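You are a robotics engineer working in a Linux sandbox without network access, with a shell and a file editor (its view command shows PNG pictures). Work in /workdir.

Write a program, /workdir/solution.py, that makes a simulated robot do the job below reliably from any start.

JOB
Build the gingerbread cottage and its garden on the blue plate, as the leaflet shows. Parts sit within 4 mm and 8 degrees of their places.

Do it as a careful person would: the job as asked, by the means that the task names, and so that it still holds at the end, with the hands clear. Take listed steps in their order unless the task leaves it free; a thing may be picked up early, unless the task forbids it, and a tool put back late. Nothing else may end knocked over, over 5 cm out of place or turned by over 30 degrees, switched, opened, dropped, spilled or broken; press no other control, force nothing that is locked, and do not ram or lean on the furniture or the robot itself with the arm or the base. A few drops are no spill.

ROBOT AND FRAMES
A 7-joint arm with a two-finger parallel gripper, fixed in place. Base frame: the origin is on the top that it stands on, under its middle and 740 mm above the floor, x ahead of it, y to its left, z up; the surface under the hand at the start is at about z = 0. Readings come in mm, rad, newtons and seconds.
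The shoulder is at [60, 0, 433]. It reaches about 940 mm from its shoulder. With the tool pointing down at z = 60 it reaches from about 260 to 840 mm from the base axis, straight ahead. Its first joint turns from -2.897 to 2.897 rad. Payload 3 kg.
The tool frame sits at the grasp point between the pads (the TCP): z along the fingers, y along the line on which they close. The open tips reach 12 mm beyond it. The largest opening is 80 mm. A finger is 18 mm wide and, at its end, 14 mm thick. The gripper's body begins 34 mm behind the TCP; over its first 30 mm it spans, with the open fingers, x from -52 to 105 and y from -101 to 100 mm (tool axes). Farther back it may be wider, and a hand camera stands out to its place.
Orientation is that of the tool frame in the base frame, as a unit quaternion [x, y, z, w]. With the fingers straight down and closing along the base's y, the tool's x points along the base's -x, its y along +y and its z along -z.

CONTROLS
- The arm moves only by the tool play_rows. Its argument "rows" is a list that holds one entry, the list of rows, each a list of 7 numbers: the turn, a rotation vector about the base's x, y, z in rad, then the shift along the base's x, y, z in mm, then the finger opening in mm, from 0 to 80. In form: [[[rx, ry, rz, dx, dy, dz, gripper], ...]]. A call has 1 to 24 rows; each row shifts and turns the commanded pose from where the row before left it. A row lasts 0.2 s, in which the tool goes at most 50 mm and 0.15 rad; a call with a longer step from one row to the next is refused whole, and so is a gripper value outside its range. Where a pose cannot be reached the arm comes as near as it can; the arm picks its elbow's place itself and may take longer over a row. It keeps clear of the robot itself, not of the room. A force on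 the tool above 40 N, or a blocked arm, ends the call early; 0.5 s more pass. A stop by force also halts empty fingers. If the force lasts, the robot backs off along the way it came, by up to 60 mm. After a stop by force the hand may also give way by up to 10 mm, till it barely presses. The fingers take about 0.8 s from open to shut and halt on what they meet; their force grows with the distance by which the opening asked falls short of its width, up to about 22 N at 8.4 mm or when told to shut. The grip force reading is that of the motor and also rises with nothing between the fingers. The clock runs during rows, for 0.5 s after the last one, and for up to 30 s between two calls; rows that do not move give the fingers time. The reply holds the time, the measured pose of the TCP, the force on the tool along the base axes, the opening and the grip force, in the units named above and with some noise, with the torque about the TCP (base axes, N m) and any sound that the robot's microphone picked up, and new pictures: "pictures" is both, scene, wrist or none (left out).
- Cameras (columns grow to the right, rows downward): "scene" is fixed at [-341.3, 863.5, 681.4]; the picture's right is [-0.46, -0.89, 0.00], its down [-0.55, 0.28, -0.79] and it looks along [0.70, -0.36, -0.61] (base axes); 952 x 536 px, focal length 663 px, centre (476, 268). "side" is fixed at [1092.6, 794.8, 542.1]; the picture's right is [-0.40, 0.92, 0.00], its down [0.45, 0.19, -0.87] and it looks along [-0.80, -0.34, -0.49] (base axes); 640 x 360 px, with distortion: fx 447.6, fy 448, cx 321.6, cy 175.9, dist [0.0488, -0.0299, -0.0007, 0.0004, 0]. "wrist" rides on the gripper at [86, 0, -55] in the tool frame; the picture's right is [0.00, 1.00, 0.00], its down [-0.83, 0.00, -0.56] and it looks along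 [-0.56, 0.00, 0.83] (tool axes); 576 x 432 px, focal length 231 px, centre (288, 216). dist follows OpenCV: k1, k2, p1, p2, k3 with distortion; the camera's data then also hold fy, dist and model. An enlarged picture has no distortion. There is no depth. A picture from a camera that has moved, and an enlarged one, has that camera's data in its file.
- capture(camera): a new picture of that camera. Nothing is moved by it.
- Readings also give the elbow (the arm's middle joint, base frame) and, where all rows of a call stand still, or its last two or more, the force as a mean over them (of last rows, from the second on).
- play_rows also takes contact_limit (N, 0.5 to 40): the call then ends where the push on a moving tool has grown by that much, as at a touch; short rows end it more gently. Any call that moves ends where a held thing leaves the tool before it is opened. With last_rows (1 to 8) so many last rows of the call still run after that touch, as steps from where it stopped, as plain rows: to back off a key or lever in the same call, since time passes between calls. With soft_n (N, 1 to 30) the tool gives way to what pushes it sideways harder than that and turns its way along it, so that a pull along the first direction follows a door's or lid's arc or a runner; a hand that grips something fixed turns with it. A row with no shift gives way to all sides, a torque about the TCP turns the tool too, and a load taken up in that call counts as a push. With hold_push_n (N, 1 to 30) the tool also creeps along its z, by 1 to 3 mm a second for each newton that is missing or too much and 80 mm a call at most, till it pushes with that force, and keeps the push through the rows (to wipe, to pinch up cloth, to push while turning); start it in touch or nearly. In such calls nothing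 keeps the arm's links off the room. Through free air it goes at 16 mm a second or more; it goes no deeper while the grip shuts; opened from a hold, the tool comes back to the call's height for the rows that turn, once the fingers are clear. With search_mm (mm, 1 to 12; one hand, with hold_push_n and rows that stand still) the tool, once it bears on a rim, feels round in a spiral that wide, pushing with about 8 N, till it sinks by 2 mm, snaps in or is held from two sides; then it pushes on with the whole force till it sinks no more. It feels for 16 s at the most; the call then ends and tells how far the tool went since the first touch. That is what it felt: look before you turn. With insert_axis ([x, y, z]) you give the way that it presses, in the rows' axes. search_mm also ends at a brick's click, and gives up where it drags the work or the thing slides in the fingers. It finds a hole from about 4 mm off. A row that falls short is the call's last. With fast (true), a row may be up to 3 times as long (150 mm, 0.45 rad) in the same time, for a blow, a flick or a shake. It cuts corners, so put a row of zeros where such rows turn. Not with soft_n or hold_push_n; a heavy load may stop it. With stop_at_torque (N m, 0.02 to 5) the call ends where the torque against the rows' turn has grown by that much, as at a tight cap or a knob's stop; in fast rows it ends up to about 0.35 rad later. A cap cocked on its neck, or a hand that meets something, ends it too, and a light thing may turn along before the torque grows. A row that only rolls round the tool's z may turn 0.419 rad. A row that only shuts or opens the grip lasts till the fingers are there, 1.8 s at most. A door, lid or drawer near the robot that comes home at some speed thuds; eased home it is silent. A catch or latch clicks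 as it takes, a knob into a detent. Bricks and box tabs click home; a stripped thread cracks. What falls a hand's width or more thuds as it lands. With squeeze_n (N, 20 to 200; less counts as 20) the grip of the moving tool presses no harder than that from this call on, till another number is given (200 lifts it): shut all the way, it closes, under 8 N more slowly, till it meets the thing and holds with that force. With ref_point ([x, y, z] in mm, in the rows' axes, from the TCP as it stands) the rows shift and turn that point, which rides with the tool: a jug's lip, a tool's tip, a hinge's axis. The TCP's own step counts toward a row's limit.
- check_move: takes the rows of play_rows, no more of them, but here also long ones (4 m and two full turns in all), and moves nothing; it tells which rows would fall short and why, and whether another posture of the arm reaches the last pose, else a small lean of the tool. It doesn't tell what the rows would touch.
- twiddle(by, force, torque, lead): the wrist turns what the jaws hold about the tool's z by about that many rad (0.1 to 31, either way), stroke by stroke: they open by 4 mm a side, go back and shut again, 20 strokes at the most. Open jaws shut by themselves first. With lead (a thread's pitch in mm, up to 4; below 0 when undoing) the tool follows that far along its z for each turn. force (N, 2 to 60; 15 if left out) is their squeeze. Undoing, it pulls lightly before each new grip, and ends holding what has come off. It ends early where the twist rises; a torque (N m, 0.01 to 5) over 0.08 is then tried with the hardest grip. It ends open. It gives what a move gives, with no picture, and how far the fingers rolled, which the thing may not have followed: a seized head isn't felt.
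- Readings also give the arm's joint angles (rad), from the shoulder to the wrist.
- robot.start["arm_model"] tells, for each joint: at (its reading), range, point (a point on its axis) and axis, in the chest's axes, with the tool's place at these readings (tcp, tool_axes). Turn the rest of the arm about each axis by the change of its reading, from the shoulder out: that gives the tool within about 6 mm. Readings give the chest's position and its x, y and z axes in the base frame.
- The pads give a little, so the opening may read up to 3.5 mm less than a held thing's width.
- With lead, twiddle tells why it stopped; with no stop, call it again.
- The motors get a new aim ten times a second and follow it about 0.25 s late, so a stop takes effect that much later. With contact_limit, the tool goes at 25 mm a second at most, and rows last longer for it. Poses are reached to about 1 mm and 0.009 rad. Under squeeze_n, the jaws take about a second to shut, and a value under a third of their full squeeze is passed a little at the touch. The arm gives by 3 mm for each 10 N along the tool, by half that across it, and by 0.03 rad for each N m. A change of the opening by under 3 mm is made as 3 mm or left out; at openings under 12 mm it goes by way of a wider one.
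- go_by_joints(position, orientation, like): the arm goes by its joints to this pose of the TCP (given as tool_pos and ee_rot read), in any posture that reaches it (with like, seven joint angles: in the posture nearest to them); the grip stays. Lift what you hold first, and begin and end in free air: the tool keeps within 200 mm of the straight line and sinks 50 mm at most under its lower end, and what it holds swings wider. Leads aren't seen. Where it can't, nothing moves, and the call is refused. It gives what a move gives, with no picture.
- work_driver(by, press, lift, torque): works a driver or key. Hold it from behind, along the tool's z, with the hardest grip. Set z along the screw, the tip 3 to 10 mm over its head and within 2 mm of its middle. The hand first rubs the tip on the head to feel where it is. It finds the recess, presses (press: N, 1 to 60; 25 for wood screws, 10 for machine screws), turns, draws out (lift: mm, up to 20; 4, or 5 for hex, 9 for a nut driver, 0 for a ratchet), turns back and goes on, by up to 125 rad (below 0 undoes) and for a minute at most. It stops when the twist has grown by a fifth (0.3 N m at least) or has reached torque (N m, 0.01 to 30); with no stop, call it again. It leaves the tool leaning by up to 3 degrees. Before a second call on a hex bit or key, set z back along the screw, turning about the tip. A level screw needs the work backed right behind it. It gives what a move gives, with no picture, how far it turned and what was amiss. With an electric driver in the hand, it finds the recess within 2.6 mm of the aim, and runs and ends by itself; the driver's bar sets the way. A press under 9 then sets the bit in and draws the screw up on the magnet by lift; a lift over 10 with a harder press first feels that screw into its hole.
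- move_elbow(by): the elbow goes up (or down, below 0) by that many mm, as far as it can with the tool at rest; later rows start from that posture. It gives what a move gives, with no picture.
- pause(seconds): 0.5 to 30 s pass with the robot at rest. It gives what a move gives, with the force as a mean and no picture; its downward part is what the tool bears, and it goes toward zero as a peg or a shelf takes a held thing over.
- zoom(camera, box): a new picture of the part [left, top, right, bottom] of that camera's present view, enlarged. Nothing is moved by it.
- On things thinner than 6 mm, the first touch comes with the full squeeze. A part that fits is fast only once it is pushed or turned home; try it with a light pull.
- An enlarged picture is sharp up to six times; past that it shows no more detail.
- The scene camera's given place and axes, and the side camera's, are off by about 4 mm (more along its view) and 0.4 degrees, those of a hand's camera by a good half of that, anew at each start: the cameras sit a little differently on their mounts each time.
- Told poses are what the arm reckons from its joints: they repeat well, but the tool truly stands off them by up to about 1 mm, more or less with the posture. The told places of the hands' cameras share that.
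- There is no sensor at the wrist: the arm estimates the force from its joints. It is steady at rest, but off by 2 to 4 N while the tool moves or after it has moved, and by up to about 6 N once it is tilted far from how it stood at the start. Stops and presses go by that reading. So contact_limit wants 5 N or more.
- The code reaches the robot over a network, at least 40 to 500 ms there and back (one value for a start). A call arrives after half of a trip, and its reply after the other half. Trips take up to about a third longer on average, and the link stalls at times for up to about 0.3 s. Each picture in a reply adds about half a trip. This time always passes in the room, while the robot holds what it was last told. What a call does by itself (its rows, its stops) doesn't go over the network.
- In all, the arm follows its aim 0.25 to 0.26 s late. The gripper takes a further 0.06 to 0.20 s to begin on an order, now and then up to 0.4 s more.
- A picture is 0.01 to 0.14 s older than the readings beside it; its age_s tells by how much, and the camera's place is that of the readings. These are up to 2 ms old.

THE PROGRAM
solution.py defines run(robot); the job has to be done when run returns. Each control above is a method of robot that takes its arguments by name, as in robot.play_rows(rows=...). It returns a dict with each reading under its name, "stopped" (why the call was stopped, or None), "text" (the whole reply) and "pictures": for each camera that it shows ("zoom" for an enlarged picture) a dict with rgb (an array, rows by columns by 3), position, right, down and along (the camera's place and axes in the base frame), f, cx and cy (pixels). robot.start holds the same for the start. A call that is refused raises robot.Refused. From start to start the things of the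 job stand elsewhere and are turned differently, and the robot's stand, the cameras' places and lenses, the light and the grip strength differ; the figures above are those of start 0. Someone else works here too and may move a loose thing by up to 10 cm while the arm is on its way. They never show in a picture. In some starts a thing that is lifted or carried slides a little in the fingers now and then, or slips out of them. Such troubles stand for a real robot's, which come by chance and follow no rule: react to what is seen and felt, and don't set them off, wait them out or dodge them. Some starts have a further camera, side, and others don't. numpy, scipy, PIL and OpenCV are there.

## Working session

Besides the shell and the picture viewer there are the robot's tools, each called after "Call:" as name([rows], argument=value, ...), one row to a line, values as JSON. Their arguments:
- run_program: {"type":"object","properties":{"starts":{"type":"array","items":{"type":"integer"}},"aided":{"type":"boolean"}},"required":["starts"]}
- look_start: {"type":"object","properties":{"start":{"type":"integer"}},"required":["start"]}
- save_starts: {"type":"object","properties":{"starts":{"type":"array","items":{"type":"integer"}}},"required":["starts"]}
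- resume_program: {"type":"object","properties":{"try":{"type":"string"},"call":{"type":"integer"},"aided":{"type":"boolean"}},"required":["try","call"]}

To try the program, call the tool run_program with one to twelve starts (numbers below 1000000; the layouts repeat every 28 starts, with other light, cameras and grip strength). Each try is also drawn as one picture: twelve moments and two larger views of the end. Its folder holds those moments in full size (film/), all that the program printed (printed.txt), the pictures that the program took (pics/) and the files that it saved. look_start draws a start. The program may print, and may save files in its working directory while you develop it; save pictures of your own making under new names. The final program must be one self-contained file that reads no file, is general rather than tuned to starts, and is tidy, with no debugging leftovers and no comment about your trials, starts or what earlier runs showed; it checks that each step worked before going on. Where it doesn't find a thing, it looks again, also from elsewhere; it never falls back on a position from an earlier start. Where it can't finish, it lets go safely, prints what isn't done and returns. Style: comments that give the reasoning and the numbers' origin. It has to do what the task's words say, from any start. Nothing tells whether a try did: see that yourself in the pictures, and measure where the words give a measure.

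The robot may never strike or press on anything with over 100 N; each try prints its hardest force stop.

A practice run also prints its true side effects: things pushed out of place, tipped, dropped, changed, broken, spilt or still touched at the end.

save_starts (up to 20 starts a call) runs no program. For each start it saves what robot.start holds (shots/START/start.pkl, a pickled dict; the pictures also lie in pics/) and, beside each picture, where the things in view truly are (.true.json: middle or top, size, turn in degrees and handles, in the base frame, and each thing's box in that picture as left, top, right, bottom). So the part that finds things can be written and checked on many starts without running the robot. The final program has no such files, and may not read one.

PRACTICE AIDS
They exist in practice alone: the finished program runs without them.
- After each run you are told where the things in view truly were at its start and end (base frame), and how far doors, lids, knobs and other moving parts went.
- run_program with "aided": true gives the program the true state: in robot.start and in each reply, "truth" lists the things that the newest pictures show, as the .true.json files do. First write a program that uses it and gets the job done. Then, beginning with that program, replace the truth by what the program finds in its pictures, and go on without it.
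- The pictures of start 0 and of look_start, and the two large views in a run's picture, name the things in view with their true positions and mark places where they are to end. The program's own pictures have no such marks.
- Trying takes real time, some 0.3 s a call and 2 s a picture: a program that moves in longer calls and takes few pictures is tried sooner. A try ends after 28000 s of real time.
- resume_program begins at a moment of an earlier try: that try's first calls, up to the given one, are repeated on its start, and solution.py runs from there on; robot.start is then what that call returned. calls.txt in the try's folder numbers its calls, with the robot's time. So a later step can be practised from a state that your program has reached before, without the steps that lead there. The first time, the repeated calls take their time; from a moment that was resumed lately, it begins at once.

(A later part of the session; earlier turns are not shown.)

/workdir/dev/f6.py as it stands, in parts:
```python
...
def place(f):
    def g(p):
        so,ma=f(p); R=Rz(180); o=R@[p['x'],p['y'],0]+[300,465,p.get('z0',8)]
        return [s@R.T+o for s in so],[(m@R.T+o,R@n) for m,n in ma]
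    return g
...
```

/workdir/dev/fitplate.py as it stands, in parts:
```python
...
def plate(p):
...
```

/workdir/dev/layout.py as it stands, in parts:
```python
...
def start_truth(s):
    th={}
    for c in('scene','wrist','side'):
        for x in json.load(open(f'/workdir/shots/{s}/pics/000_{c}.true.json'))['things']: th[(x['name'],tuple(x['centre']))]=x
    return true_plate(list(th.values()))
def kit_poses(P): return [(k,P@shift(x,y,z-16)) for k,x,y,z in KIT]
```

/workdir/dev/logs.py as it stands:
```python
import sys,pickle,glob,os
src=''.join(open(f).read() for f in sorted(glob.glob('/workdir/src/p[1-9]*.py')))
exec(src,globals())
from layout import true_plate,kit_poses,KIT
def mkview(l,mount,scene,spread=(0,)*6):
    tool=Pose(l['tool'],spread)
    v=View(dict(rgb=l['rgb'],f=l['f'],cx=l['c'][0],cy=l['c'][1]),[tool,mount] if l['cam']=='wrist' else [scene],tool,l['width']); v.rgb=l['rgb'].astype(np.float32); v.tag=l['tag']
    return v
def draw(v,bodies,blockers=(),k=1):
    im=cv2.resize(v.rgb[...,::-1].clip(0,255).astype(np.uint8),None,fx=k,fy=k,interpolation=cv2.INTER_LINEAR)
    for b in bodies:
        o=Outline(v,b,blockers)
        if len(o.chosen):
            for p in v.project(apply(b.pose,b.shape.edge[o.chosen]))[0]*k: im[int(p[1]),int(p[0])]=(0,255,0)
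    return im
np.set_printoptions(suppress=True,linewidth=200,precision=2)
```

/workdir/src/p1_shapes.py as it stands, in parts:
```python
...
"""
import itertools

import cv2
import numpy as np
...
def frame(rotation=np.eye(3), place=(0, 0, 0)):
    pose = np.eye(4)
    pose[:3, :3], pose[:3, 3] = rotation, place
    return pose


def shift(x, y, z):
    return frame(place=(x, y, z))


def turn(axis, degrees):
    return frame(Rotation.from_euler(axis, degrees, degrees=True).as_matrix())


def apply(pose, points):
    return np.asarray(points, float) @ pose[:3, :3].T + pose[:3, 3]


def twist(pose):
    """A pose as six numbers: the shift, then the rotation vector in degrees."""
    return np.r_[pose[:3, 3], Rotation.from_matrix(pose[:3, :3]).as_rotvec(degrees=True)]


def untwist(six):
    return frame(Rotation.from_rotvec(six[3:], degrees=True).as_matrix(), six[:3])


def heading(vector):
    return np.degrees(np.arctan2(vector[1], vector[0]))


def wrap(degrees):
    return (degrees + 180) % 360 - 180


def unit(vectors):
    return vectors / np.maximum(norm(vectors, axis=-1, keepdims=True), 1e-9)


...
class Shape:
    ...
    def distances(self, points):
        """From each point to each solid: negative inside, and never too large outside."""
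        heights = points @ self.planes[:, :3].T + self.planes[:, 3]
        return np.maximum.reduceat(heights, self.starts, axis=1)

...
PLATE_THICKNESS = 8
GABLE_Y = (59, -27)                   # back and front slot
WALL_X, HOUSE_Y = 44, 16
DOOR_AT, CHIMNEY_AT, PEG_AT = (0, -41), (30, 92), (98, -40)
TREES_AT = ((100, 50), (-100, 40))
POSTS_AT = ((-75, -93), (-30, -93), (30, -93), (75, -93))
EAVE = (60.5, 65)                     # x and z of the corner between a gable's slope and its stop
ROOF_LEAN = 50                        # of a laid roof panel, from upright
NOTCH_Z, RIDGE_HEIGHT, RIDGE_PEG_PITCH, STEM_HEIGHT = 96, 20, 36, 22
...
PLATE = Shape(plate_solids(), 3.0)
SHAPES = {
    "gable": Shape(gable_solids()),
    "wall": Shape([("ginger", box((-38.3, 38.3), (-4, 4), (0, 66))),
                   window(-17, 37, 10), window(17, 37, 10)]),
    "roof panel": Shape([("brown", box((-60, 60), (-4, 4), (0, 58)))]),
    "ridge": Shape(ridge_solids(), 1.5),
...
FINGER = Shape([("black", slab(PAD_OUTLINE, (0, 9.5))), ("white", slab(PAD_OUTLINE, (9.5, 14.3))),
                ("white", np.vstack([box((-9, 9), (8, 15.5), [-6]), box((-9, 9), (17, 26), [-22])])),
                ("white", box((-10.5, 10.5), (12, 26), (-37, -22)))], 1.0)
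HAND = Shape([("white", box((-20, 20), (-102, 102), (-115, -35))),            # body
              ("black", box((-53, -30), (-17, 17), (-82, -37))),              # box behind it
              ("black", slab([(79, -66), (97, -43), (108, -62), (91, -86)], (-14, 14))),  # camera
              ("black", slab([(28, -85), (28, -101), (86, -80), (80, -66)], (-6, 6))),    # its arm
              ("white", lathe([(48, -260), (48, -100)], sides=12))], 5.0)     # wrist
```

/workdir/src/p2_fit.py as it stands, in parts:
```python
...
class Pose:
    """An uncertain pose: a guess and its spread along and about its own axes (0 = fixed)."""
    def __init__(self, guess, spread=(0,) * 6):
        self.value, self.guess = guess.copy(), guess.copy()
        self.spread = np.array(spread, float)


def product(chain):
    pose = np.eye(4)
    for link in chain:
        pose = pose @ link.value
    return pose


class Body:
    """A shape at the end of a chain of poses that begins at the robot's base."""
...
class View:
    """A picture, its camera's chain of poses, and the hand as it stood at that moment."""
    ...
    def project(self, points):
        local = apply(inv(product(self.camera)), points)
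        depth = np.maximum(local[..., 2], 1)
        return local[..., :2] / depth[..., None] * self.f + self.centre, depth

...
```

View /workdir/dev/a.jpg

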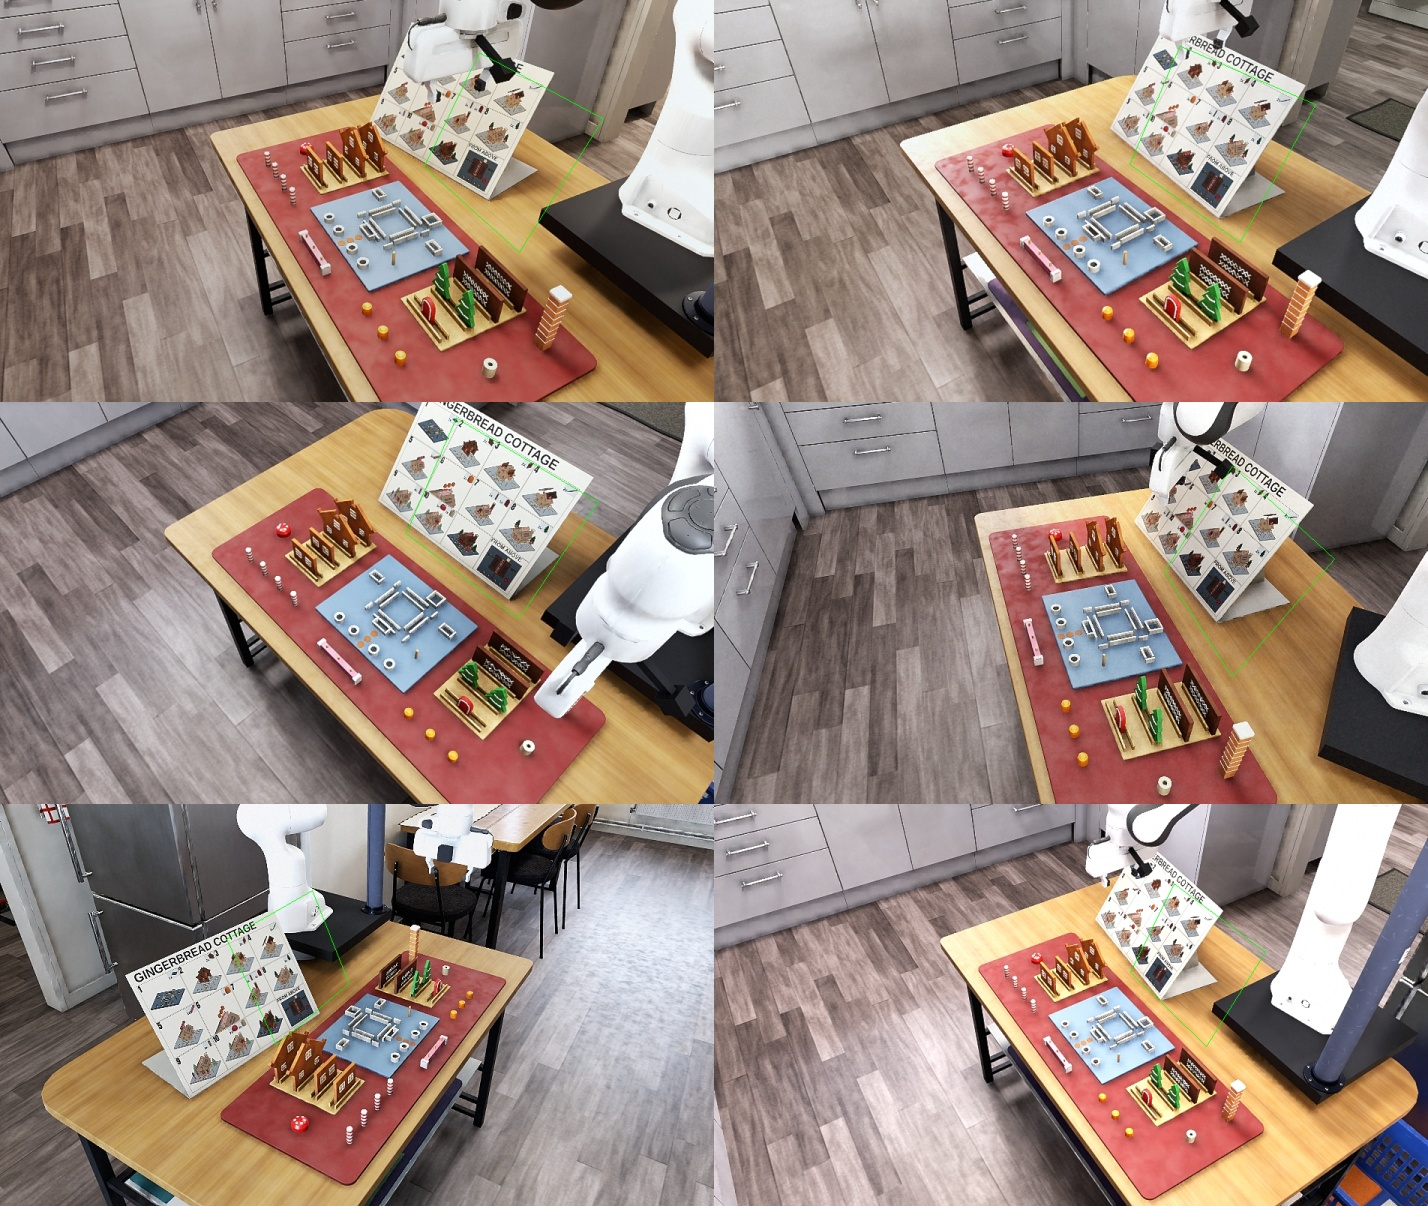

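```bash
cd /workdir; cat > src/p3_arm.py <<'E'


# ---------------------------------------------------------------------------------------------
# The arm and its cameras.

DOWN = frame(np.diag([-1.0, 1.0, -1.0]))  # fingers down, closing along the base's y
# The wrist camera in the tool frame as built; how it sits today is calibrated at the start.
MOUNT = frame(turn("y", -34.19)[:3, :3] @ turn("z", 90)[:3, :3], (85.7, 0, -55.4))
# From the arm's model: the wrist joint lies 207 behind the TCP and 88 beside the tool's axis,
# and can be 719 from the shoulder. The last joint turns 164 degrees either way from its middle.
WRIST_BACK, WRIST_ASIDE, FULL_STRETCH, FULL_ROLL = 207, 88, 719, 164


def yaw_and_lean(pose):
    """Splits the tool's orientation into a yaw and, in the yawed axes, a lean off the vertical."""
    axis = np.cross((0, 0, -1), pose[:3, 2])
    lean = unit(axis) * np.degrees(np.arccos(np.clip(-pose[2, 2], -1, 1)))
    yaw = heading(Rotation.from_rotvec(-lean, degrees=True).apply(pose[:3, 1])) - 90
    return yaw, apply(turn("z", -yaw), lean)


def sweep(start, end, parts, laps=0):
    """Poses at these parts of a straight line. An upright load stays upright on the way."""
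    (yaw_a, lean_a), (yaw_b, lean_b) = yaw_and_lean(start), yaw_and_lean(end)
    spin = wrap(yaw_b - yaw_a) + 360 * laps
    return [shift(*(start[:3, 3] + (end[:3, 3] - start[:3, 3]) * part))
            @ turn("z", yaw_a + spin * part)
            @ untwist(np.r_[0, 0, 0, lean_a + (lean_b - lean_a) * part]) @ DOWN for part in parts]


def row(start, end, opening):
    spin = Rotation.from_matrix(end[:3, :3] @ start[:3, :3].T).as_rotvec()
    return [float(v) for v in (*spin, *(end[:3, 3] - start[:3, 3]), opening)]


def camera_pose(picture):
    axes = np.array([picture["right"], picture["down"], picture["along"]]).T
    return frame(Rotation.from_matrix(axes).as_matrix(), picture["position"])


def viewpoint(target, yaw, height, slant=0.3, lean=0):
    """The tool pose that has the camera this high over target, set back by slant times that."""
    pose = turn("z", yaw) @ DOWN @ turn("y", lean)
    camera = target + height * (np.array([0, 0, 1]) + slant * apply(turn("z", yaw), (-1, 0, 0)))
    pose[:3, 3] = camera - pose[:3, :3] @ MOUNT[:3, 3]
    return pose


class Arm:
    def __init__(self, robot):
        self.robot, self.reply = robot, robot.start
        self.opening = 80.0
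        self.lenses = robot.start["pictures"]
        self.shoulder = np.add(robot.start["chest position"], robot.start["arm_model"]["point"][1])
        # Spreads are the task's figures for how far the cameras sit off their told places.
        self.mount = Pose(MOUNT, (2, 2, 3, 0.3, 0.3, 0.3))
        self.scene = Pose(camera_pose(self.lenses["scene"]), (4, 4, 8, 0.4, 0.4, 0.4))
        # The wrist camera's told place has a constant offset in the base frame.
        told = camera_pose(self.lenses["wrist"]) @ inv(MOUNT)
        self.told_offset = told[:3, 3] - self.pose[:3, 3]

    @property
    def pose(self):
        return frame(Rotation.from_quat(self.reply["ee_rot"]).as_matrix(), self.reply["tool_pos"])

    @property
    def width(self):
        return self.reply["width"]

    def bearing(self, point):
        return heading(point - self.shoulder)

    def posture(self, pose):
        """The wrist's distance from the shoulder and the last joint's angle off its middle."""
        x, z = pose[:3, 0], pose[:3, 2]
        line = pose[:3, 3] - WRIST_BACK * z - self.shoulder
        aside = line - (line @ z) * z
        roll = np.degrees(np.arctan2(np.cross(aside, x) @ z, -aside @ x))
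        return np.hypot(line @ z, norm(aside) - WRIST_ASIDE), wrap(roll - 45)

    def path(self, start, end, speed, pace=0.13):
        """Poses up to speed mm and pace rad apart, turning the way that the last joint allows."""
        fine = np.linspace(0, 1, 17)
        rolls = np.array([self.posture(pose)[1] for pose in sweep(start, end, fine)])
        laps = 0
        if norm(twist(inv(start) @ end)[3:]) > 45:
            laps = round((rolls[-1] - rolls[0] - wrap(np.diff(rolls)).sum()) / 360)
        poses = sweep(start, end, fine, laps)
        angle = 16 * max(norm(row(a, b, 0)[:3]) for a, b in zip(poses, poses[1:]))
        count = int(max(norm(end[:3, 3] - start[:3, 3]) / speed, angle / pace)) + 1
        steps = np.arange(1.0, count + 1)
        if count > 1 and speed > 10:  # ease in and out
            steps = np.r_[1 / 3, steps[:-1], count - 1 / 3, count]
        return sweep(start, end, steps / count, laps)

    def rows(self, waypoints, speed, pace=0.13):
        poses = [self.pose]
        for end in waypoints:
            poses += self.path(poses[-1], end, speed, pace)
        return [row(a, b, self.opening) for a, b in zip(poses, poses[1:])]

    def play(self, rows, **options):
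        """Returns why the rows were stopped, or None."""
        self.reply = self.robot.play_rows(rows=[rows], **options)
        return self.reply["stopped"]

    def move(self, *waypoints, speed=45, **options):
        """Goes through the waypoints at up to speed mm a row. Returns why it stopped, or None."""
        while waypoints:
            # A call starts from the measured pose, so each is planned anew from there.
            count = max([1] + [k for k in range(1, len(waypoints) + 1)
                               if len(self.rows(waypoints[:k], speed)) <= 24])
            rows = self.rows(waypoints[:count], speed)
            for first in range(0, len(rows), 24):
                if self.play(rows[first:first + 24], **options):
                    return self.reply["stopped"]
            waypoints = waypoints[count:]
        return None

    def grip(self, opening):
        self.opening = float(min(opening, 80))
        self.play([[0.0] * 6 + [self.opening]] * 2)

    def look(self, camera, points=None, margin=8):
        """A view that is enlarged on the points as far as they allow, or the whole picture."""
        lens, tool = self.lenses[camera], Pose(self.pose)
        chain = [tool, self.mount] if camera == "wrist" else [self.scene]
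        size = np.array(lens["rgb"].shape[1::-1])
        low, high = np.zeros(2), size
        if points is not None:
            pixels, depth = View(lens, chain, tool, self.width).project(points)
            pad = margin * lens["f"] / np.median(depth)
            low, high = np.clip([pixels.min(0) - pad, pixels.max(0) + pad], 0, size)
        half = size / 2 * np.clip(((high - low) / size).max(), 1 / 6, 1)
        middle = np.clip((low + high) / 2, half, size - half)
        corners = [int(v) for v in np.rint(np.r_[middle - half, middle + half])]
        picture = self.robot.zoom(camera=camera, box=corners)["pictures"]["zoom"]
        if camera == "wrist":
            # The camera's data are finer and fresher than the last reading of the tool's pose.
            tool = Pose(shift(*-self.told_offset) @ camera_pose(picture) @ inv(MOUNT))
            chain = [tool, self.mount]
        return View(picture, chain, tool, self.width)
E
cat > dev/prog4.py <<'E'

import pickle,time
def run(robot):
    np.set_printoptions(suppress=True,linewidth=200,precision=2)
    arm=Arm(robot); f=open('out.txt','w')
    def P(*a): print(*a,file=f,flush=True)
    pl=[t for t in robot.start['truth'] if t['name']=='cottage plate'][0]
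    PL=shift(*pl['centre'][:2],16)@turn('z',pl['yaw'])
    up=arm.pose; up[2,3]=380
    goal=PL@shift(0,0,200)@turn('z',180)@DOWN
    arm.move(up,goal); P(arm.reply['text'])
    rnd=np.random.default_rng(0)
    for k in range(6):
        g=goal@untwist(rnd.uniform(-1,1,6)*[60,60,30,10,10,40])
        arm.move(g); P('big',twist(inv(g)@arm.pose))
        for j in range(2):
            arm.move(g); P('  fix',twist(inv(g)@arm.pose))
        arm.play([[0]*6+[80]]*2); P('  still',twist(inv(g)@arm.pose))
        g=shift(0,0,-16)@g
        arm.move(g,speed=2.5,contact_limit=8); P('  slow',twist(inv(g)@arm.pose),arm.reply['stopped'],arm.reply['wrist_force'])
    post=apply(PL,(-340,-135,24)); b=arm.bearing(post)
    for yaw,lean in[(180,0),(180,20),(180,30),(180,40),(180,50),(160,40),(140,40),(0,-40)]:
        for dz in (0,):
            g=shift(*post)@turn('z',b+yaw)@DOWN@turn('y',lean)@shift(0,0,-3)
            r=robot.check_move(rows=[arm.rows([shift(0,0,150)@g,g],1000,0.8)])
            P(yaw,lean,np.array(arm.posture(g)),{k:v for k,v in r.items() if k!='pictures'})
    g=shift(*post)@turn('z',b+180)@DOWN@turn('y',42)@shift(0,0,-3)
    for d in(150,80,50):
        s=arm.move(shift(0,0,d)@g); P(d,s,np.array(arm.posture(shift(0,0,d)@g)),twist(inv(shift(0,0,d)@g)@arm.pose),arm.reply['joint angles'])
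    u=unit((post-arm.shoulder)*[1,1,0])
    for e in(10,20,30,35,40,45):
        h=shift(*u*e)@shift(0,0,50)@g
        s=arm.move(h,speed=5); P(e,s,np.array(arm.posture(h)),twist(inv(h)@arm.pose),arm.reply['joint angles'],arm.reply['wrist_force'])
    P(arm.reply['text'])
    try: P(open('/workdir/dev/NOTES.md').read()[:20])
    except Exception as e: P(e)
E
sed -i '/^    try: P(open/d;/^    except Exception as e: P(e)/d' dev/prog4.py
cat src/p1_shapes.py src/p2_fit.py src/p3_arm.py dev/prog4.py > solution.py
```

```text
(no output)
```

Call:
run_program(starts=[0], aided=true)

```text
start 0: the program ran to its end; ended at 61 s after 49 calls; force stops 0; side effects: none; picture: runs/009_start0/film.png
truly, at the start (base frame, mm): cottage plate middle [317.0, 453.0, 28.0], turned -180.0 degrees; gingerbread gable middle [552.0, 409.0, 67.0], turned -180.0 degrees; gingerbread gable middle [552.0, 359.0, 67.0], turned -180.0 degrees; gingerbread wall middle [552.0, 509.0, 46.0], turned -180.0 degrees; gingerbread wall middle [552.0, 459.0, 46.0], turned -180.0 degrees; gingerbread roof panel middle [82.0, 408.0, 42.0], turned -180.0 degrees; gingerbread roof panel middle [82.0, 358.0, 42.0], turned -180.0 degrees; wafer ridge middle [317.0, 613.0, 23.0], turned -90.0 degrees; orange gumdrop middle [147.0, 588.0, 17.0], turned -180.0 degrees; orange gumdrop middle [92.0, 588.0, 17.0], turned -180.0 degrees; orange gumdrop middle [37.0, 588.0, 17.0], turned -180.0 degrees; biscuit door middle [82.0, 508.0, 39.0], turned -180.0 degrees; biscuit tree middle [116.0, 458.0, 53.0], turned -180.0 degrees; biscuit tree middle [48.0, 458.0, 53.0], turned -180.0 degrees; fudge chimney middle [-43.0, 368.0, 71.0], turned -180.0 degrees; peppermint post middle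 [657.0, 589.0, 28.0], turned -180.0 degrees
truly, at the end (base frame, mm): cottage plate middle [317.0, 453.0, 28.0], turned -180.0 degrees; gingerbread gable middle [552.0, 409.0, 67.0], turned -180.0 degrees; gingerbread gable middle [552.0, 359.0, 67.0], turned -180.0 degrees; gingerbread wall middle [552.0, 509.0, 46.0], turned -180.0 degrees; gingerbread wall middle [552.0, 459.0, 46.0], turned -180.0 degrees; gingerbread roof panel middle [82.0, 408.0, 42.0], turned -180.0 degrees; gingerbread roof panel middle [82.0, 358.0, 42.0], turned -180.0 degrees; wafer ridge middle [317.0, 613.0, 23.0], turned -90.0 degrees; orange gumdrop middle [147.0, 588.0, 17.0], turned -180.0 degrees; orange gumdrop middle [92.0, 588.0, 17.0], turned -180.0 degrees; orange gumdrop middle [37.0, 588.0, 17.0], turned -180.0 degrees; biscuit door middle [82.0, 508.0, 39.0], turned -180.0 degrees; biscuit tree middle [116.0, 458.0, 53.0], turned -180.0 degrees; biscuit tree middle [48.0, 458.0, 53.0], turned -180.0 degrees; fudge chimney middle [-43.0, 368.0, 71.0], turned -180.0 degrees; peppermint post middle [657.0, 589.0, 28.0], turned -180.0 degrees
```

```bash
cd /workdir; cut -c1-700 runs/009_start0/out.txt; sed -n 30,45p runs/009_start0/calls.txt
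```

```text
clock: 2.2
tool_pos: [316.9, 453.1, 215.8]
ee_rot: [0.001, 1.0, 0.0, -0.001]
wrist_force: [0.7, 0.0, 0.8]
ft_torque: [-0.18, -0.02, -0.05]
width: 80.0
grasp_force: 0.0
joint angles: [1.019, 0.286, 0.033, 2.327, -0.017, 0.531, 1.068]
elbow: [145.9, 145.1, 713.0]
joints allow a turn about the tool's z of: [1.745, -5.411]
chest position: [0.1, 0.1, 432.9]
chest axes: [[1.0, 0.0, 0.0], [0.0, 1.0, 0.0], [0.0, 0.0, 1.0]]
big [-0.29  0.51 -0.24 -0.15 -0.16 -0.11]
  fix [ 1.02  0.17  0.22 -0.04 -0.2  -0.1 ]
  fix [-0.69 -0.58  0.37  0.41  0.13  0.06]
  still [-0.47 -0.61  0.4   0.45  0.25 -0.03]
  slow [-0.75  0.35 -0.33 -0.02  0.27 -0.07] None [-0.6, 0.7, 1.5]
big [-0.2  -0.22 -0.03 -0.22 -0.19  0.07]
  fix [-0.26 -0.15 -0.04 -0.18 -0.3   0.12]
  fix [-0.06  0.58 -0.49  0.01  0.15  0.22]
  still [ 0.01  0.5  -0.48  0.01  0.15  0.22]
  slow [ 0.24 -0.6   0.18  0.06  0.13 -0.29] None [0.1, 0.1, 0.1]
big [-0.01  0.14  0.24  0.04 -0.28  0.23]
  fix [ 0.3   0.13 -0.64  0.09  0.22 -0.43]
  fix [-0.03  0.12  0.44  0.05  0.18  0.25]
  still [-0.02  0.23  0.35  0.05  0.18  0.25]
  slow [ 0.39  0.11 -0.52  0.16 -0.28  0.12] None [0.3, -0.5, 1.4]
big [-0.71 -0.1   0.14  0.06  0.15 -0.04]
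  fix [ 0.61 -0.11  0.44 -0.05  0.16 -0.05]
  fix [ 0.66 -0.08 -0.57 -0.05  0.16 -0.05]
  still [ 0.65 -0.09 -0.47 -0.05  0.16 -0.05]
  slow [-0.34 -0.1   1.07  0.13 -0.32 -0.07] None [-1.1, 1.3, 2.3]
big [-0.74 -0.04 -0.37 -0.12 -0.33  0.41]
  fix [ 0.34  0.24 -0.36 -0.29  0.09 -0.33]
  fix [-0.4  -0.32 -0.3   0.08  0.44  0.23]
  still [ 0.41 -0.4  -0.35  0.08  0.44  0.23]
  slow [-0.57  0.17  0.52  0.26 -0.19 -0.17] None [0.0, 0.1, 1.3]
big [-0.11 -0.41 -1.18 -0.14 -0.3   0.02]
  fix [-0.23  0.05  0.99 -0.12  0.4  -0.  ]
  fix [ 0.11  0.31 -0.73  0.19 -0.14  0.01]
  still [ 0.1   0.33 -0.53  0.18 -0.13  0.13]
  slow [ 0.08  0.42  0.67  0.18 -0.13  0.13] None [0.2, 0.0, 0.9]
180 0 [771.79 135.  ] {'stopped': None, 'text': 'would fall short: row 6, 7, 8 (row 6: the arm is stretched; short by 7.0 mm and 0.07 rad; no clear posture reaches the last pose from here)', 'would fall short': 'row 6, 7, 8 (row 6: the arm is stretched; short by 7.0 mm and 0.07 rad; no clear posture reaches the last pose from here)', 'truth': [{'name': 'cottage plate', 'centre': [317.0, 453.0, 28.0], 'size': [270.0, 226.0, 40.0], 'yaw': -180.0, 'tilt': 0, 'foot_top_z': [8.0, 48.0]}, {'name': 'gingerbread gable', 'centre': [552.0, 409.0, 67.0], 'size': [144.0, 8.0, 108.0], 'yaw': -180.0, 'tilt': 0, 'foot_top_z': [13.0, 121.0]}, {'name': 'gingerbread gable', 'centre': [552.0, 359.0, 67.0], 'si
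180 20 [719.59 135.  ] {'stopped': None, 'text': 'every row is in reach', 'every row is in reach': '', 'truth': [{'name': 'cottage plate', 'centre': [317.0, 453.0, 28.0], 'size': [270.0, 226.0, 40.0], 'yaw': -180.0, 'tilt': 0, 'foot_top_z': [8.0, 48.0]}, {'name': 'gingerbread gable', 'centre': [552.0, 409.0, 67.0], 'size': [144.0, 8.0, 108.0], 'yaw': -180.0, 'tilt': 0, 'foot_top_z': [13.0, 121.0]}, {'name': 'gingerbread gable', 'centre': [552.0, 359.0, 67.0], 'size': [144.0, 8.0, 108.0], 'yaw': -180.0, 'tilt': 0, 'foot_top_z': [13.0, 121.0]}, {'name': 'gingerbread wall', 'centre': [552.0, 509.0, 46.0], 'size': [77.0, 8.0, 66.0], 'yaw': -180.0, 'tilt': 0, 'foot_top_z': [13.0, 79.0]}, {'name':
180 30 [704.39 135.  ] {'stopped': None, 'text': 'every row is in reach', 'every row is in reach': '', 'truth': [{'name': 'cottage plate', 'centre': [317.0, 453.0, 28.0], 'size': [270.0, 226.0, 40.0], 'yaw': -180.0, 'tilt': 0, 'foot_top_z': [8.0, 48.0]}, {'name': 'gingerbread gable', 'centre': [552.0, 409.0, 67.0], 'size': [144.0, 8.0, 108.0], 'yaw': -180.0, 'tilt': 0, 'foot_top_z': [13.0, 121.0]}, {'name': 'gingerbread gable', 'centre': [552.0, 359.0, 67.0], 'size': [144.0, 8.0, 108.0], 'yaw': -180.0, 'tilt': 0, 'foot_top_z': [13.0, 121.0]}, {'name': 'gingerbread wall', 'centre': [552.0, 509.0, 46.0], 'size': [77.0, 8.0, 66.0], 'yaw': -180.0, 'tilt': 0, 'foot_top_z': [13.0, 79.0]}, {'name':
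180 40 [697.88 135.  ] {'stopped': None, 'text': 'every row is in reach', 'every row is in reach': '', 'truth': [{'name': 'cottage plate', 'centre': [317.0, 453.0, 28.0], 'size': [270.0, 226.0, 40.0], 'yaw': -180.0, 'tilt': 0, 'foot_top_z': [8.0, 48.0]}, {'name': 'gingerbread gable', 'centre': [552.0, 409.0, 67.0], 'size': [144.0, 8.0, 108.0], 'yaw': -180.0, 'tilt': 0, 'foot_top_z': [13.0, 121.0]}, {'name': 'gingerbread gable', 'centre': [552.0, 359.0, 67.0], 'size': [144.0, 8.0, 108.0], 'yaw': -180.0, 'tilt': 0, 'foot_top_z': [13.0, 121.0]}, {'name': 'gingerbread wall', 'centre': [552.0, 509.0, 46.0], 'size': [77.0, 8.0, 66.0], 'yaw': -180.0, 'tilt': 0, 'foot_top_z': [13.0, 79.0]}, {'name':
180 50 [700.5 135. ] {'stopped': None, 'text': 'every row is in reach', 'every row is in reach': '', 'truth': [{'name': 'cottage plate', 'centre': [317.0, 453.0, 28.0], 'size': [270.0, 226.0, 40.0], 'yaw': -180.0, 'tilt': 0, 'foot_top_z': [8.0, 48.0]}, {'name': 'gingerbread gable', 'centre': [552.0, 409.0, 67.0], 'size': [144.0, 8.0, 108.0], 'yaw': -180.0, 'tilt': 0, 'foot_top_z': [13.0, 121.0]}, {'name': 'gingerbread gable', 'centre': [552.0, 359.0, 67.0], 'size': [144.0, 8.0, 108.0], 'yaw': -180.0, 'tilt': 0, 'foot_top_z': [13.0, 121.0]}, {'name': 'gingerbread wall', 'centre': [552.0, 509.0, 46.0], 'size': [77.0, 8.0, 66.0], 'yaw': -180.0, 'tilt': 0, 'foot_top_z': [13.0, 79.0]}, {'name': '
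160 40 [699.64  95.74] {'stopped': None, 'text': 'every row is in reach', 'every row is in reach': '', 'truth': [{'name': 'cottage plate', 'centre': [317.0, 453.0, 28.0], 'size': [270.0, 226.0, 40.0], 'yaw': -180.0, 'tilt': 0, 'foot_top_z': [8.0, 48.0]}, {'name': 'gingerbread gable', 'centre': [552.0, 409.0, 67.0], 'size': [144.0, 8.0, 108.0], 'yaw': -180.0, 'tilt': 0, 'foot_top_z': [13.0, 121.0]}, {'name': 'gingerbread gable', 'centre': [552.0, 359.0, 67.0], 'size': [144.0, 8.0, 108.0], 'yaw': -180.0, 'tilt': 0, 'foot_top_z': [13.0, 121.0]}, {'name': 'gingerbread wall', 'centre': [552.0, 509.0, 46.0], 'size': [77.0, 8.0, 66.0], 'yaw': -180.0, 'tilt': 0, 'foot_top_z': [13.0, 79.0]}, {'name':
140 40 [710.46  68.94] {'stopped': None, 'text': 'every row is in reach', 'every row is in reach': '', 'truth': [{'name': 'cottage plate', 'centre': [317.0, 453.0, 28.0], 'size': [270.0, 226.0, 40.0], 'yaw': -180.0, 'tilt': 0, 'foot_top_z': [8.0, 48.0]}, {'name': 'gingerbread gable', 'centre': [552.0, 409.0, 67.0], 'size': [144.0, 8.0, 108.0], 'yaw': -180.0, 'tilt': 0, 'foot_top_z': [13.0, 121.0]}, {'name': 'gingerbread gable', 'centre': [552.0, 359.0, 67.0], 'size': [144.0, 8.0, 108.0], 'yaw': -180.0, 'tilt': 0, 'foot_top_z': [13.0, 121.0]}, {'name': 'gingerbread wall', 'centre': [552.0, 509.0, 46.0], 'size': [77.0, 8.0, 66.0], 'yaw': -180.0, 'tilt': 0, 'foot_top_z': [13.0, 79.0]}, {'name':
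0 -40 [697.88 -45.  ] {'stopped': None, 'text': 'every row is in reach', 'every row is in reach': '', 'truth': [{'name': 'cottage plate', 'centre': [317.0, 453.0, 28.0], 'size': [270.0, 226.0, 40.0], 'yaw': -180.0, 'tilt': 0, 'foot_top_z': [8.0, 48.0]}, {'name': 'gingerbread gable', 'centre': [552.0, 409.0, 67.0], 'size': [144.0, 8.0, 108.0], 'yaw': -180.0, 'tilt': 0, 'foot_top_z': [13.0, 121.0]}, {'name': 'gingerbread gable', 'centre': [552.0, 359.0, 67.0], 'size': [144.0, 8.0, 108.0], 'yaw': -180.0, 'tilt': 0, 'foot_top_z': [13.0, 121.0]}, {'name': 'gingerbread wall', 'centre': [552.0, 509.0, 46.0], 'size': [77.0, 8.0, 66.0], 'yaw': -180.0, 'tilt': 0, 'foot_top_z': [13.0, 79.0]}, {'name': 
150 None [648.48 135.  ] [ 1.42 -0.56  0.78 -0.24  0.14 -0.52] [0.469, 1.121, 0.342, 1.243, -1.08, 0.147, -2.395]
80 None [667.7 135. ] [ 0.37  0.44 -0.57 -0.22  0.13  0.15] [0.52, 1.281, 0.274, 1.105, -1.1, 0.093, -2.346]
50 None [677.99 135.  ] [ 0.5  -0.34  0.22 -0.03 -0.12 -0.12] [0.529, 1.374, 0.283, 1.018, -1.089, 0.087, -2.384]
10 None [687.32 135.  ] [-0.37  0.65  0.52  0.15 -0.19 -0.16] [0.517, 1.424, 0.34, 0.944, -1.052, 0.131, -2.473] [-1.0, 0.3, 2.2]
20 None [696.66 135.  ] [-0.51 -0.42  0.52 -0.02  0.21  0.22] [0.524, 1.478, 0.382, 0.857, -1.018, 0.168, -2.538] [-1.3, 0.0, 2.0]
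30 None [706.03 135.  ] [-0.47  0.22 -0.52  0.06  0.01  0.25] [0.531, 1.538, 0.442, 0.761, -0.974, 0.216, -2.639] [-1.2, 0.5, 2.2]
35 None [710.72 135.  ] [-0.22  0.03 -0.03  0.06  0.01  0.25] [0.546, 1.59, 0.48, 0.674, -0.939, 0.253, -2.712] [-0.9, 1.5, 2.2]
40 None [715.41 135.  ] [ 0.38  0.28 -0.56 -0.04  0.23 -0.44] [0.571, 1.646, 0.52, 0.572, -0.899, 0.288, -2.801] [-0.2, 1.5, 2.5]
45 None [720.11 135.  ] [-0.47 -0.11 -1.06  0.14 -0.4   0.11] [0.735, 1.66, 0.126, 0.473, -0.197, 0.288, -3.072] [1.7, 1.1, 0.7]
clock: 61.1
tool_pos: [686.8, 617.5, 92.7]
ee_rot: [0.865, 0.354, 0.328, -0.136]
wrist_force: [1.7, 1.1, 0.7]
ft_torque: [-0.28, 0.19, -0.03]
width: 80.0
grasp_force: 0.0
joint angles: [0.735, 1.66, 0.126, 0.473, -0.197, 0.288, -3.072]
elbow: [281.0, 214.0, 322.9]
joints allow a turn about the tool's z of: [0.0, 0.0]
chest position: [0.1, 0.1, 432.9]
chest axes: [[1.0, 0.0, 0.0], [0.0, 1.0, 0.0], [0.0, 0.0, 1.0]]
30 41.3 s play_rows
31 43.4 s play_rows
32 43.4 s check_move
33 43.5 s check_move
34 43.6 s check_move
35 43.7 s check_move
36 43.8 s check_move
37 43.9 s check_move
38 44.0 s check_move
39 44.1 s check_move
40 49.5 s play_rows
41 51.6 s play_rows
42 53.0 s play_rows
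43 53.8 s play_rows
44 54.8 s play_rows
45 55.9 s play_rows
```

```bash
cd /workdir; python3 - <<'E'
import re
s=open('src/p1_shapes.py').read()
s=s.replace("import itertools\n","import itertools\nfrom typing import NamedTuple\n")
open('src/p1_shapes.py','w').write(s)
s=open('src/p2_fit.py').read()
s=s.replace('''        self.spread = np.array(spread, float)


def product''','''        self.spread = np.array(spread, float)

    def loosen(self, *spread):
        """Takes the present value as the guess for the next measurement."""
        self.guess, self.spread = self.value.copy(), np.array(spread, float)
        return self


def product''')
open('src/p2_fit.py','w').write(s)
E
cat > src/p5_plan.py <<'E'


# ---------------------------------------------------------------------------------------------
# The leaflet's steps, and the choice of a grasp that suits both the pick and the place.

class Step(NamedTuple):
    """A part's seat on the plate and its way there, which ends with the entry and the release."""
    kind: str
    seat: np.ndarray
    way: list


def lowered(kind, seat, depth=12):
    """A step that goes straight down, from 5 mm over a slot or peg of this depth."""
    return Step(kind, seat, [shift(0, 0, depth + 5) @ seat, seat])


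def wall_step(x):
    # A wall has 0.7 mm to spare at each gable. Turned by 25 degrees it has 2.6, so it goes
    # turned past the gables' slopes, which are 79 high there, and is squared up between them.
    step = lowered("wall", shift(x, HOUSE_Y, 0) @ turn("z", 90))
    way = [shift(0, 0, z) @ step.seat @ turn("z", yaw) for z, yaw in ((110, 25), (55, 25), (50, 0))]
    return Step("wall", step.seat, way + step.way)


def roof_step(yaw):
    # The hand would hit the house at the roof's full lean. So the panel is set into the eaves'
    # stops 15 degrees steeper, which puts its inner corner 8 sin 15 = 2.1 mm up the slope,
    # and the opening fingers lay it down.
    eave = shift(0, HOUSE_Y, 0) @ turn("z", yaw) @ shift(0, -EAVE[0], EAVE[1])
    slope = eave @ turn("x", -ROOF_LEAN)
    release = slope @ shift(0, 0, 2.1) @ turn("x", 15) @ shift(0, -4, 0)
    return Step("roof panel", slope @ shift(0, -4, 0), [shift(0, 0, 15) @ release, release])


def door_step():
    # The roof hangs over the door's slot, so the door comes in from the front.
    step = lowered("door", shift(*DOOR_AT, 0))
    return Step("door", step.seat, [shift(0, -25, 0) @ step.way[0]] + step.way)


RIDGE_SEAT = shift(0, HOUSE_Y, NOTCH_Z) @ turn("z", 90)
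STEPS = ([lowered("gable", shift(0, y, 0)) for y in GABLE_Y]
         + [wall_step(x) for x in (-WALL_X, WALL_X)]
         + [roof_step(yaw) for yaw in (-90, 90)]
         + [lowered("ridge", RIDGE_SEAT)]
         + [lowered("gumdrop", RIDGE_SEAT @ shift(k * RIDGE_PEG_PITCH, 0, RIDGE_HEIGHT), 9)
            for k in (1, 0, -1)]
         + [lowered("chimney", shift(*CHIMNEY_AT, 0)), door_step()]
         + [lowered("tree", shift(*at, 0)) for at in TREES_AT]
         + [lowered("post", shift(*at, 0)) for at in POSTS_AT]
         + [lowered("stem", shift(*PEG_AT, 0), 32), lowered("cap", shift(*PEG_AT, STEM_HEIGHT), 10)])


class Grip(NamedTuple):
    """How a kind of part is held. Its yaws are all alike, as the part is symmetric."""
    width: float
    height: float       # of the pads' middle over the part's foot
    yaws: tuple
    leans: tuple        # about the line on which the fingers close; positive raises the camera
    back: float = 0     # of the pads' middle behind the part's
    play: float = 4     # of each finger at the release

    def pose(self, yaw, lean):
        """The tool in the part's frame. The pads' grooves cross 3 beyond the TCP."""
        return (shift(0, 0, self.height) @ turn("z", yaw) @ shift(self.back, 0, 0)
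                @ DOWN @ turn("y", lean) @ shift(0, 0, -3))


FLAT, SQUARE, ROUND = (0, 180), (0, 90, 180, 270), tuple(range(0, 360, 10))
GRIPS = {
    "gable": Grip(8, 87, FLAT, (0, 20, -20)),
    "wall": Grip(8, 59, FLAT, (0, -20, 20)),
    "roof panel": Grip(8, 52, FLAT, (0, 20, -20), play=8),
    "ridge": Grip(12, 22.5, FLAT, (0,), play=3),
    "gumdrop": Grip(18, 11, ROUND, (0,)),
    "chimney": Grip(20, 103, SQUARE, (0, 20, -20), play=6),
    "door": Grip(30, 31, (90, 270), (58, 63), back=3),
    "tree": Grip(8, 59, FLAT, (0, -20, 20)),
    "post": Grip(12, 33, ROUND, (-15, 45, -45)),
    "stem": Grip(20, 12.5, ROUND, (35, 45)),
    "cap": Grip(36, 12, ROUND, (0, -15, 35, 45)),
}
PICK_PLAY = 7  # of each finger as it goes down beside a part


def cloud(bodies):
    return np.vstack([apply(body.pose, np.vstack([body.shape.edge, body.shape.skin[::2]]))
                      for body in bodies])


def clearance(tool, opening, points, floor):
    """The least gap between the hand and the points or the floor, counted up to 8 mm."""
    local = apply(inv(tool), points)
    body = local[(local[:, 2] < -27) & (np.abs(local[:, :2]) < 116).all(1)]
    local[:, 1] = np.abs(local[:, 1]) - opening / 2
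    finger = local[(np.abs(local - (0, 13, -12)) < (19, 21, 33)).all(1)]
    return min(HAND.distances(body).min(initial=8), FINGER.distances(finger).min(initial=8),
               apply(tool, HAND.corners)[:, 2].min() - floor)


def awkwardness(arm, tools, opening, points, floor):
    """A cost for these tool poses: about 1 where a margin gets thin, infinite where it is gone."""
    stretch, roll = np.abs([arm.posture(tool) for tool in tools]).max(0)
    if stretch > FULL_STRETCH - 1 or roll > FULL_ROLL - 8:
        return np.inf
    gap = min(clearance(tool, opening, points, floor) for tool in tools)
    if gap < 0.7:
        return np.inf
    return (((8 - gap) / 5) ** 4 + np.exp((stretch - FULL_STRETCH + 20) / 20)
            + np.exp((roll - FULL_ROLL + 25) / 12))


def choose_grasps(arm, part, step, plate, things):
    """Pairs of tool poses in the part's frame, for the pick and for the place, best first."""
    grip, floor = GRIPS[part.kind], plate[2, 3] - PLATE_THICKNESS
    points = cloud(things)
    near_part = points[norm(points - part.pose[:3, 3], axis=1) < 250]
    near_seat = points[norm(points - (plate @ step.seat)[:3, 3], axis=1) < 250]
    choices = []
    for lean in grip.leans:
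        picks, places = [], []
        for yaw in grip.yaws:
            grasp = grip.pose(yaw, lean)
            tools = [part.pose @ grasp @ shift(0, 0, -back) for back in (0, 20)]
            picks.append((awkwardness(arm, tools, grip.width + 2 * PICK_PLAY, near_part, floor),
                          arm.posture(tools[0])[1], grasp))
            tools = [plate @ pose @ grasp for pose in step.way[::-1]]
            places.append((awkwardness(arm, tools, grip.width + 2 * grip.play, near_seat, floor),
                           arm.posture(tools[0])[1], grasp))
        # All else being equal, an upright hand and a short turn are better.
        choices += [(a[0] + b[0] + abs(lean) / 40 + abs(a[1] - b[1]) / 300, a[2], b[2])
                    for a, b in itertools.product(picks, places) if a[0] + b[0] < np.inf]
    return [choice[1:] for choice in sorted(choices, key=lambda choice: choice[0])]
E
cat > dev/tplan.py <<'E'
from logs import *
from layout import start_truth
import time
class R: pass
class Part(Body):
    def __init__(s,k,*c): super().__init__(SHAPES[k],*c); s.kind=k
for s in map(int,sys.argv[1:]):
    r=R(); r.start=pickle.load(open(f'../shots/{s}/start.pkl','rb')); arm=Arm(r); P=start_truth(s)
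    loose=[Part(k,Pose(p)) for k,p in kit_poses(P)]; built=[Body(PLATE,Pose(P))]
    print('start',s)
    for st in STEPS:
        part=min([p for p in loose if p.kind==st.kind],key=lambda p:norm(p.pose[:2,3]-arm.shoulder[:2])); t=time.time()
        things=[b for b in loose+built if b is not part]
        c=choose_grasps(arm,part,st,P,things)
        if not c: print(st.kind,'NONE')
        else:
            a,b=c[0]; g=GRIPS[st.kind]; pts=cloud(things)
            print('%-10s lean %4.0f pick yaw %4.0f %s gap %.1f | place yaw %4.0f %s gap %.1f  n=%d %.1fs'%(st.kind,yaw_and_lean(a)[1][1],yaw_and_lean(a)[0],np.round(arm.posture(part.pose@a)),clearance(part.pose@a,g.width+14,pts,8),yaw_and_lean(b)[0],np.round(arm.posture(P@st.way[-1]@b)),min(clearance(P@w@b,g.width+2*g.play,pts,8) for w in st.way),len(c),time.time()-t))
        loose.remove(part); built.append(Part(st.kind,Pose(P@st.seat)))
E
cd dev; python3 tplan.py 3 25
```

```text
start 3
gable      lean    0 pick yaw -180 [557. -79.] gap 8.0 | place yaw -180 [415. -99.] gap 8.0  n=12 0.0s
gable      lean    0 pick yaw    0 [585.  97.] gap 8.0 | place yaw    0 [484.  76.] gap 8.0  n=12 0.0s
wall       lean    0 pick yaw -180 [623. -86.] gap 8.0 | place yaw -180 [481.  -8.] gap 3.5  n=2 0.0s
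wall       lean    0 pick yaw -180 [656. -89.] gap 8.0 | place yaw -180 [435. -16.] gap 3.5  n=2 0.0s
roof panel lean    0 pick yaw    0 [314.  53.] gap 8.0 | place yaw    0 [419. -34.] gap 8.0  n=10 0.0s
roof panel lean    0 pick yaw    0 [357.  52.] gap 8.0 | place yaw -180 [503.  -4.] gap 4.4  n=4 0.0s
ridge      lean    0 pick yaw    0 [617.  70.] gap 8.0 | place yaw -180 [441. -12.] gap 1.1  n=2 0.0s
gumdrop    lean    0 pick yaw  -40 [538.   6.] gap 7.9 | place yaw -180 [410.  -9.] gap 7.0  n=744 0.1s
gumdrop    lean    0 pick yaw  -60 [540.  -9.] gap 8.0 | place yaw -180 [440. -12.] gap 7.0  n=462 0.1s
gumdrop    lean    0 pick yaw  -70 [548. -14.] gap 8.0 | place yaw -180 [470. -14.] gap 7.0  n=525 0.1s
chimney    lean    0 pick yaw    0 [306.  34.] gap 8.0 | place yaw  -90 [368.  -9.] gap 7.0  n=11 0.0s
door NONE
tree       lean   20 pick yaw    0 [403.  32.] gap 8.0 | place yaw    0 [369.  53.] gap 8.0  n=6 0.0s
tree       lean    0 pick yaw    0 [404.  56.] gap 8.0 | place yaw    0 [498.  88.] gap 6.6  n=6 0.0s
post       lean  -15 pick yaw  -90 [660.   1.] gap 8.0 | place yaw   10 [627.  94.] gap 7.2  n=274 0.5s
post       lean   45 pick yaw   10 [659.  63.] gap 8.0 | place yaw  -60 [666.   3.] gap 6.7  n=124 0.5s
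post       lean   45 pick yaw   20 [684.  80.] gap 8.0 | place yaw  -30 [585.  18.] gap 6.6  n=100 0.5s
post       lean   45 pick yaw   30 [715. 103.] gap 8.0 | place yaw    0 [514.  32.] gap 8.0  n=60 0.5s
stem       lean   35 pick yaw    0 [480.  13.] gap 8.0 | place yaw  -30 [516.  15.] gap 2.4  n=272 0.4s
cap        lean   35 pick yaw   10 [680.  90.] gap 8.0 | place yaw  -10 [474.  30.] gap 8.0  n=182 0.7s
start 25
gable      lean    0 pick yaw -180 [557. -76.] gap 8.0 | place yaw -180 [404. -95.] gap 8.0  n=12 0.0s
gable      lean    0 pick yaw    0 [584. 100.] gap 8.0 | place yaw    0 [470.  79.] gap 8.0  n=12 0.0s
wall       lean    0 pick yaw -180 [619. -83.] gap 8.0 | place yaw -180 [471.  -4.] gap 3.5  n=2 0.0s
wall       lean    0 pick yaw -180 [650. -86.] gap 8.0 | place yaw -180 [421. -12.] gap 3.5  n=2 0.0s
roof panel lean    0 pick yaw    0 [291.  57.] gap 8.0 | place yaw    0 [404. -31.] gap 8.0  n=8 0.0s
roof panel lean    0 pick yaw    0 [333.  56.] gap 8.0 | place yaw -180 [495.  -0.] gap 4.4  n=4 0.0s
ridge      lean    0 pick yaw    0 [600.  73.] gap 8.0 | place yaw -180 [428.  -8.] gap 1.1  n=2 0.0s
gumdrop    lean    0 pick yaw  -40 [510.   8.] gap 7.9 | place yaw -180 [399.  -5.] gap 7.0  n=736 0.1s
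gumdrop    lean    0 pick yaw  -60 [515.  -7.] gap 8.0 | place yaw -180 [427.  -8.] gap 7.0  n=462 0.1s
gumdrop    lean    0 pick yaw  -70 [525. -11.] gap 8.0 | place yaw -180 [455. -10.] gap 7.0  n=525 0.1s
chimney    lean    0 pick yaw    0 [275.  36.] gap 8.0 | place yaw  -90 [357.  -5.] gap 7.0  n=11 0.0s
door       lean   58 pick yaw  -90 [646. -38.] gap 8.0 | place yaw  -90 [689. -17.] gap 1.7  n=1 0.0s
tree       lean   20 pick yaw    0 [374.  33.] gap 8.0 | place yaw    0 [350.  56.] gap 8.0  n=6 0.0s
tree       lean    0 pick yaw    0 [381.  59.] gap 8.0 | place yaw    0 [491.  92.] gap 6.6  n=6 0.0s
post       lean  -15 pick yaw  -80 [657.  15.] gap 8.0 | place yaw   10 [616.  96.] gap 7.2  n=304 0.5s
post       lean   45 pick yaw   10 [650.  66.] gap 8.0 | place yaw  -60 [646.   5.] gap 6.7  n=176 0.5s
post       lean   45 pick yaw   20 [677.  84.] gap 8.0 | place yaw  -30 [562.  19.] gap 6.6  n=126 0.5s
post       lean   45 pick yaw   20 [711.  89.] gap 8.0 | place yaw    0 [491.  33.] gap 8.0  n=60 0.5s
stem       lean   35 pick yaw   10 [433.  19.] gap 8.0 | place yaw  -30 [492.  17.] gap 2.4  n=276 0.4s
cap        lean   35 pick yaw   10 [678.  93.] gap 8.0 | place yaw  -10 [451.  32.] gap 8.0  n=199 0.7s
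```

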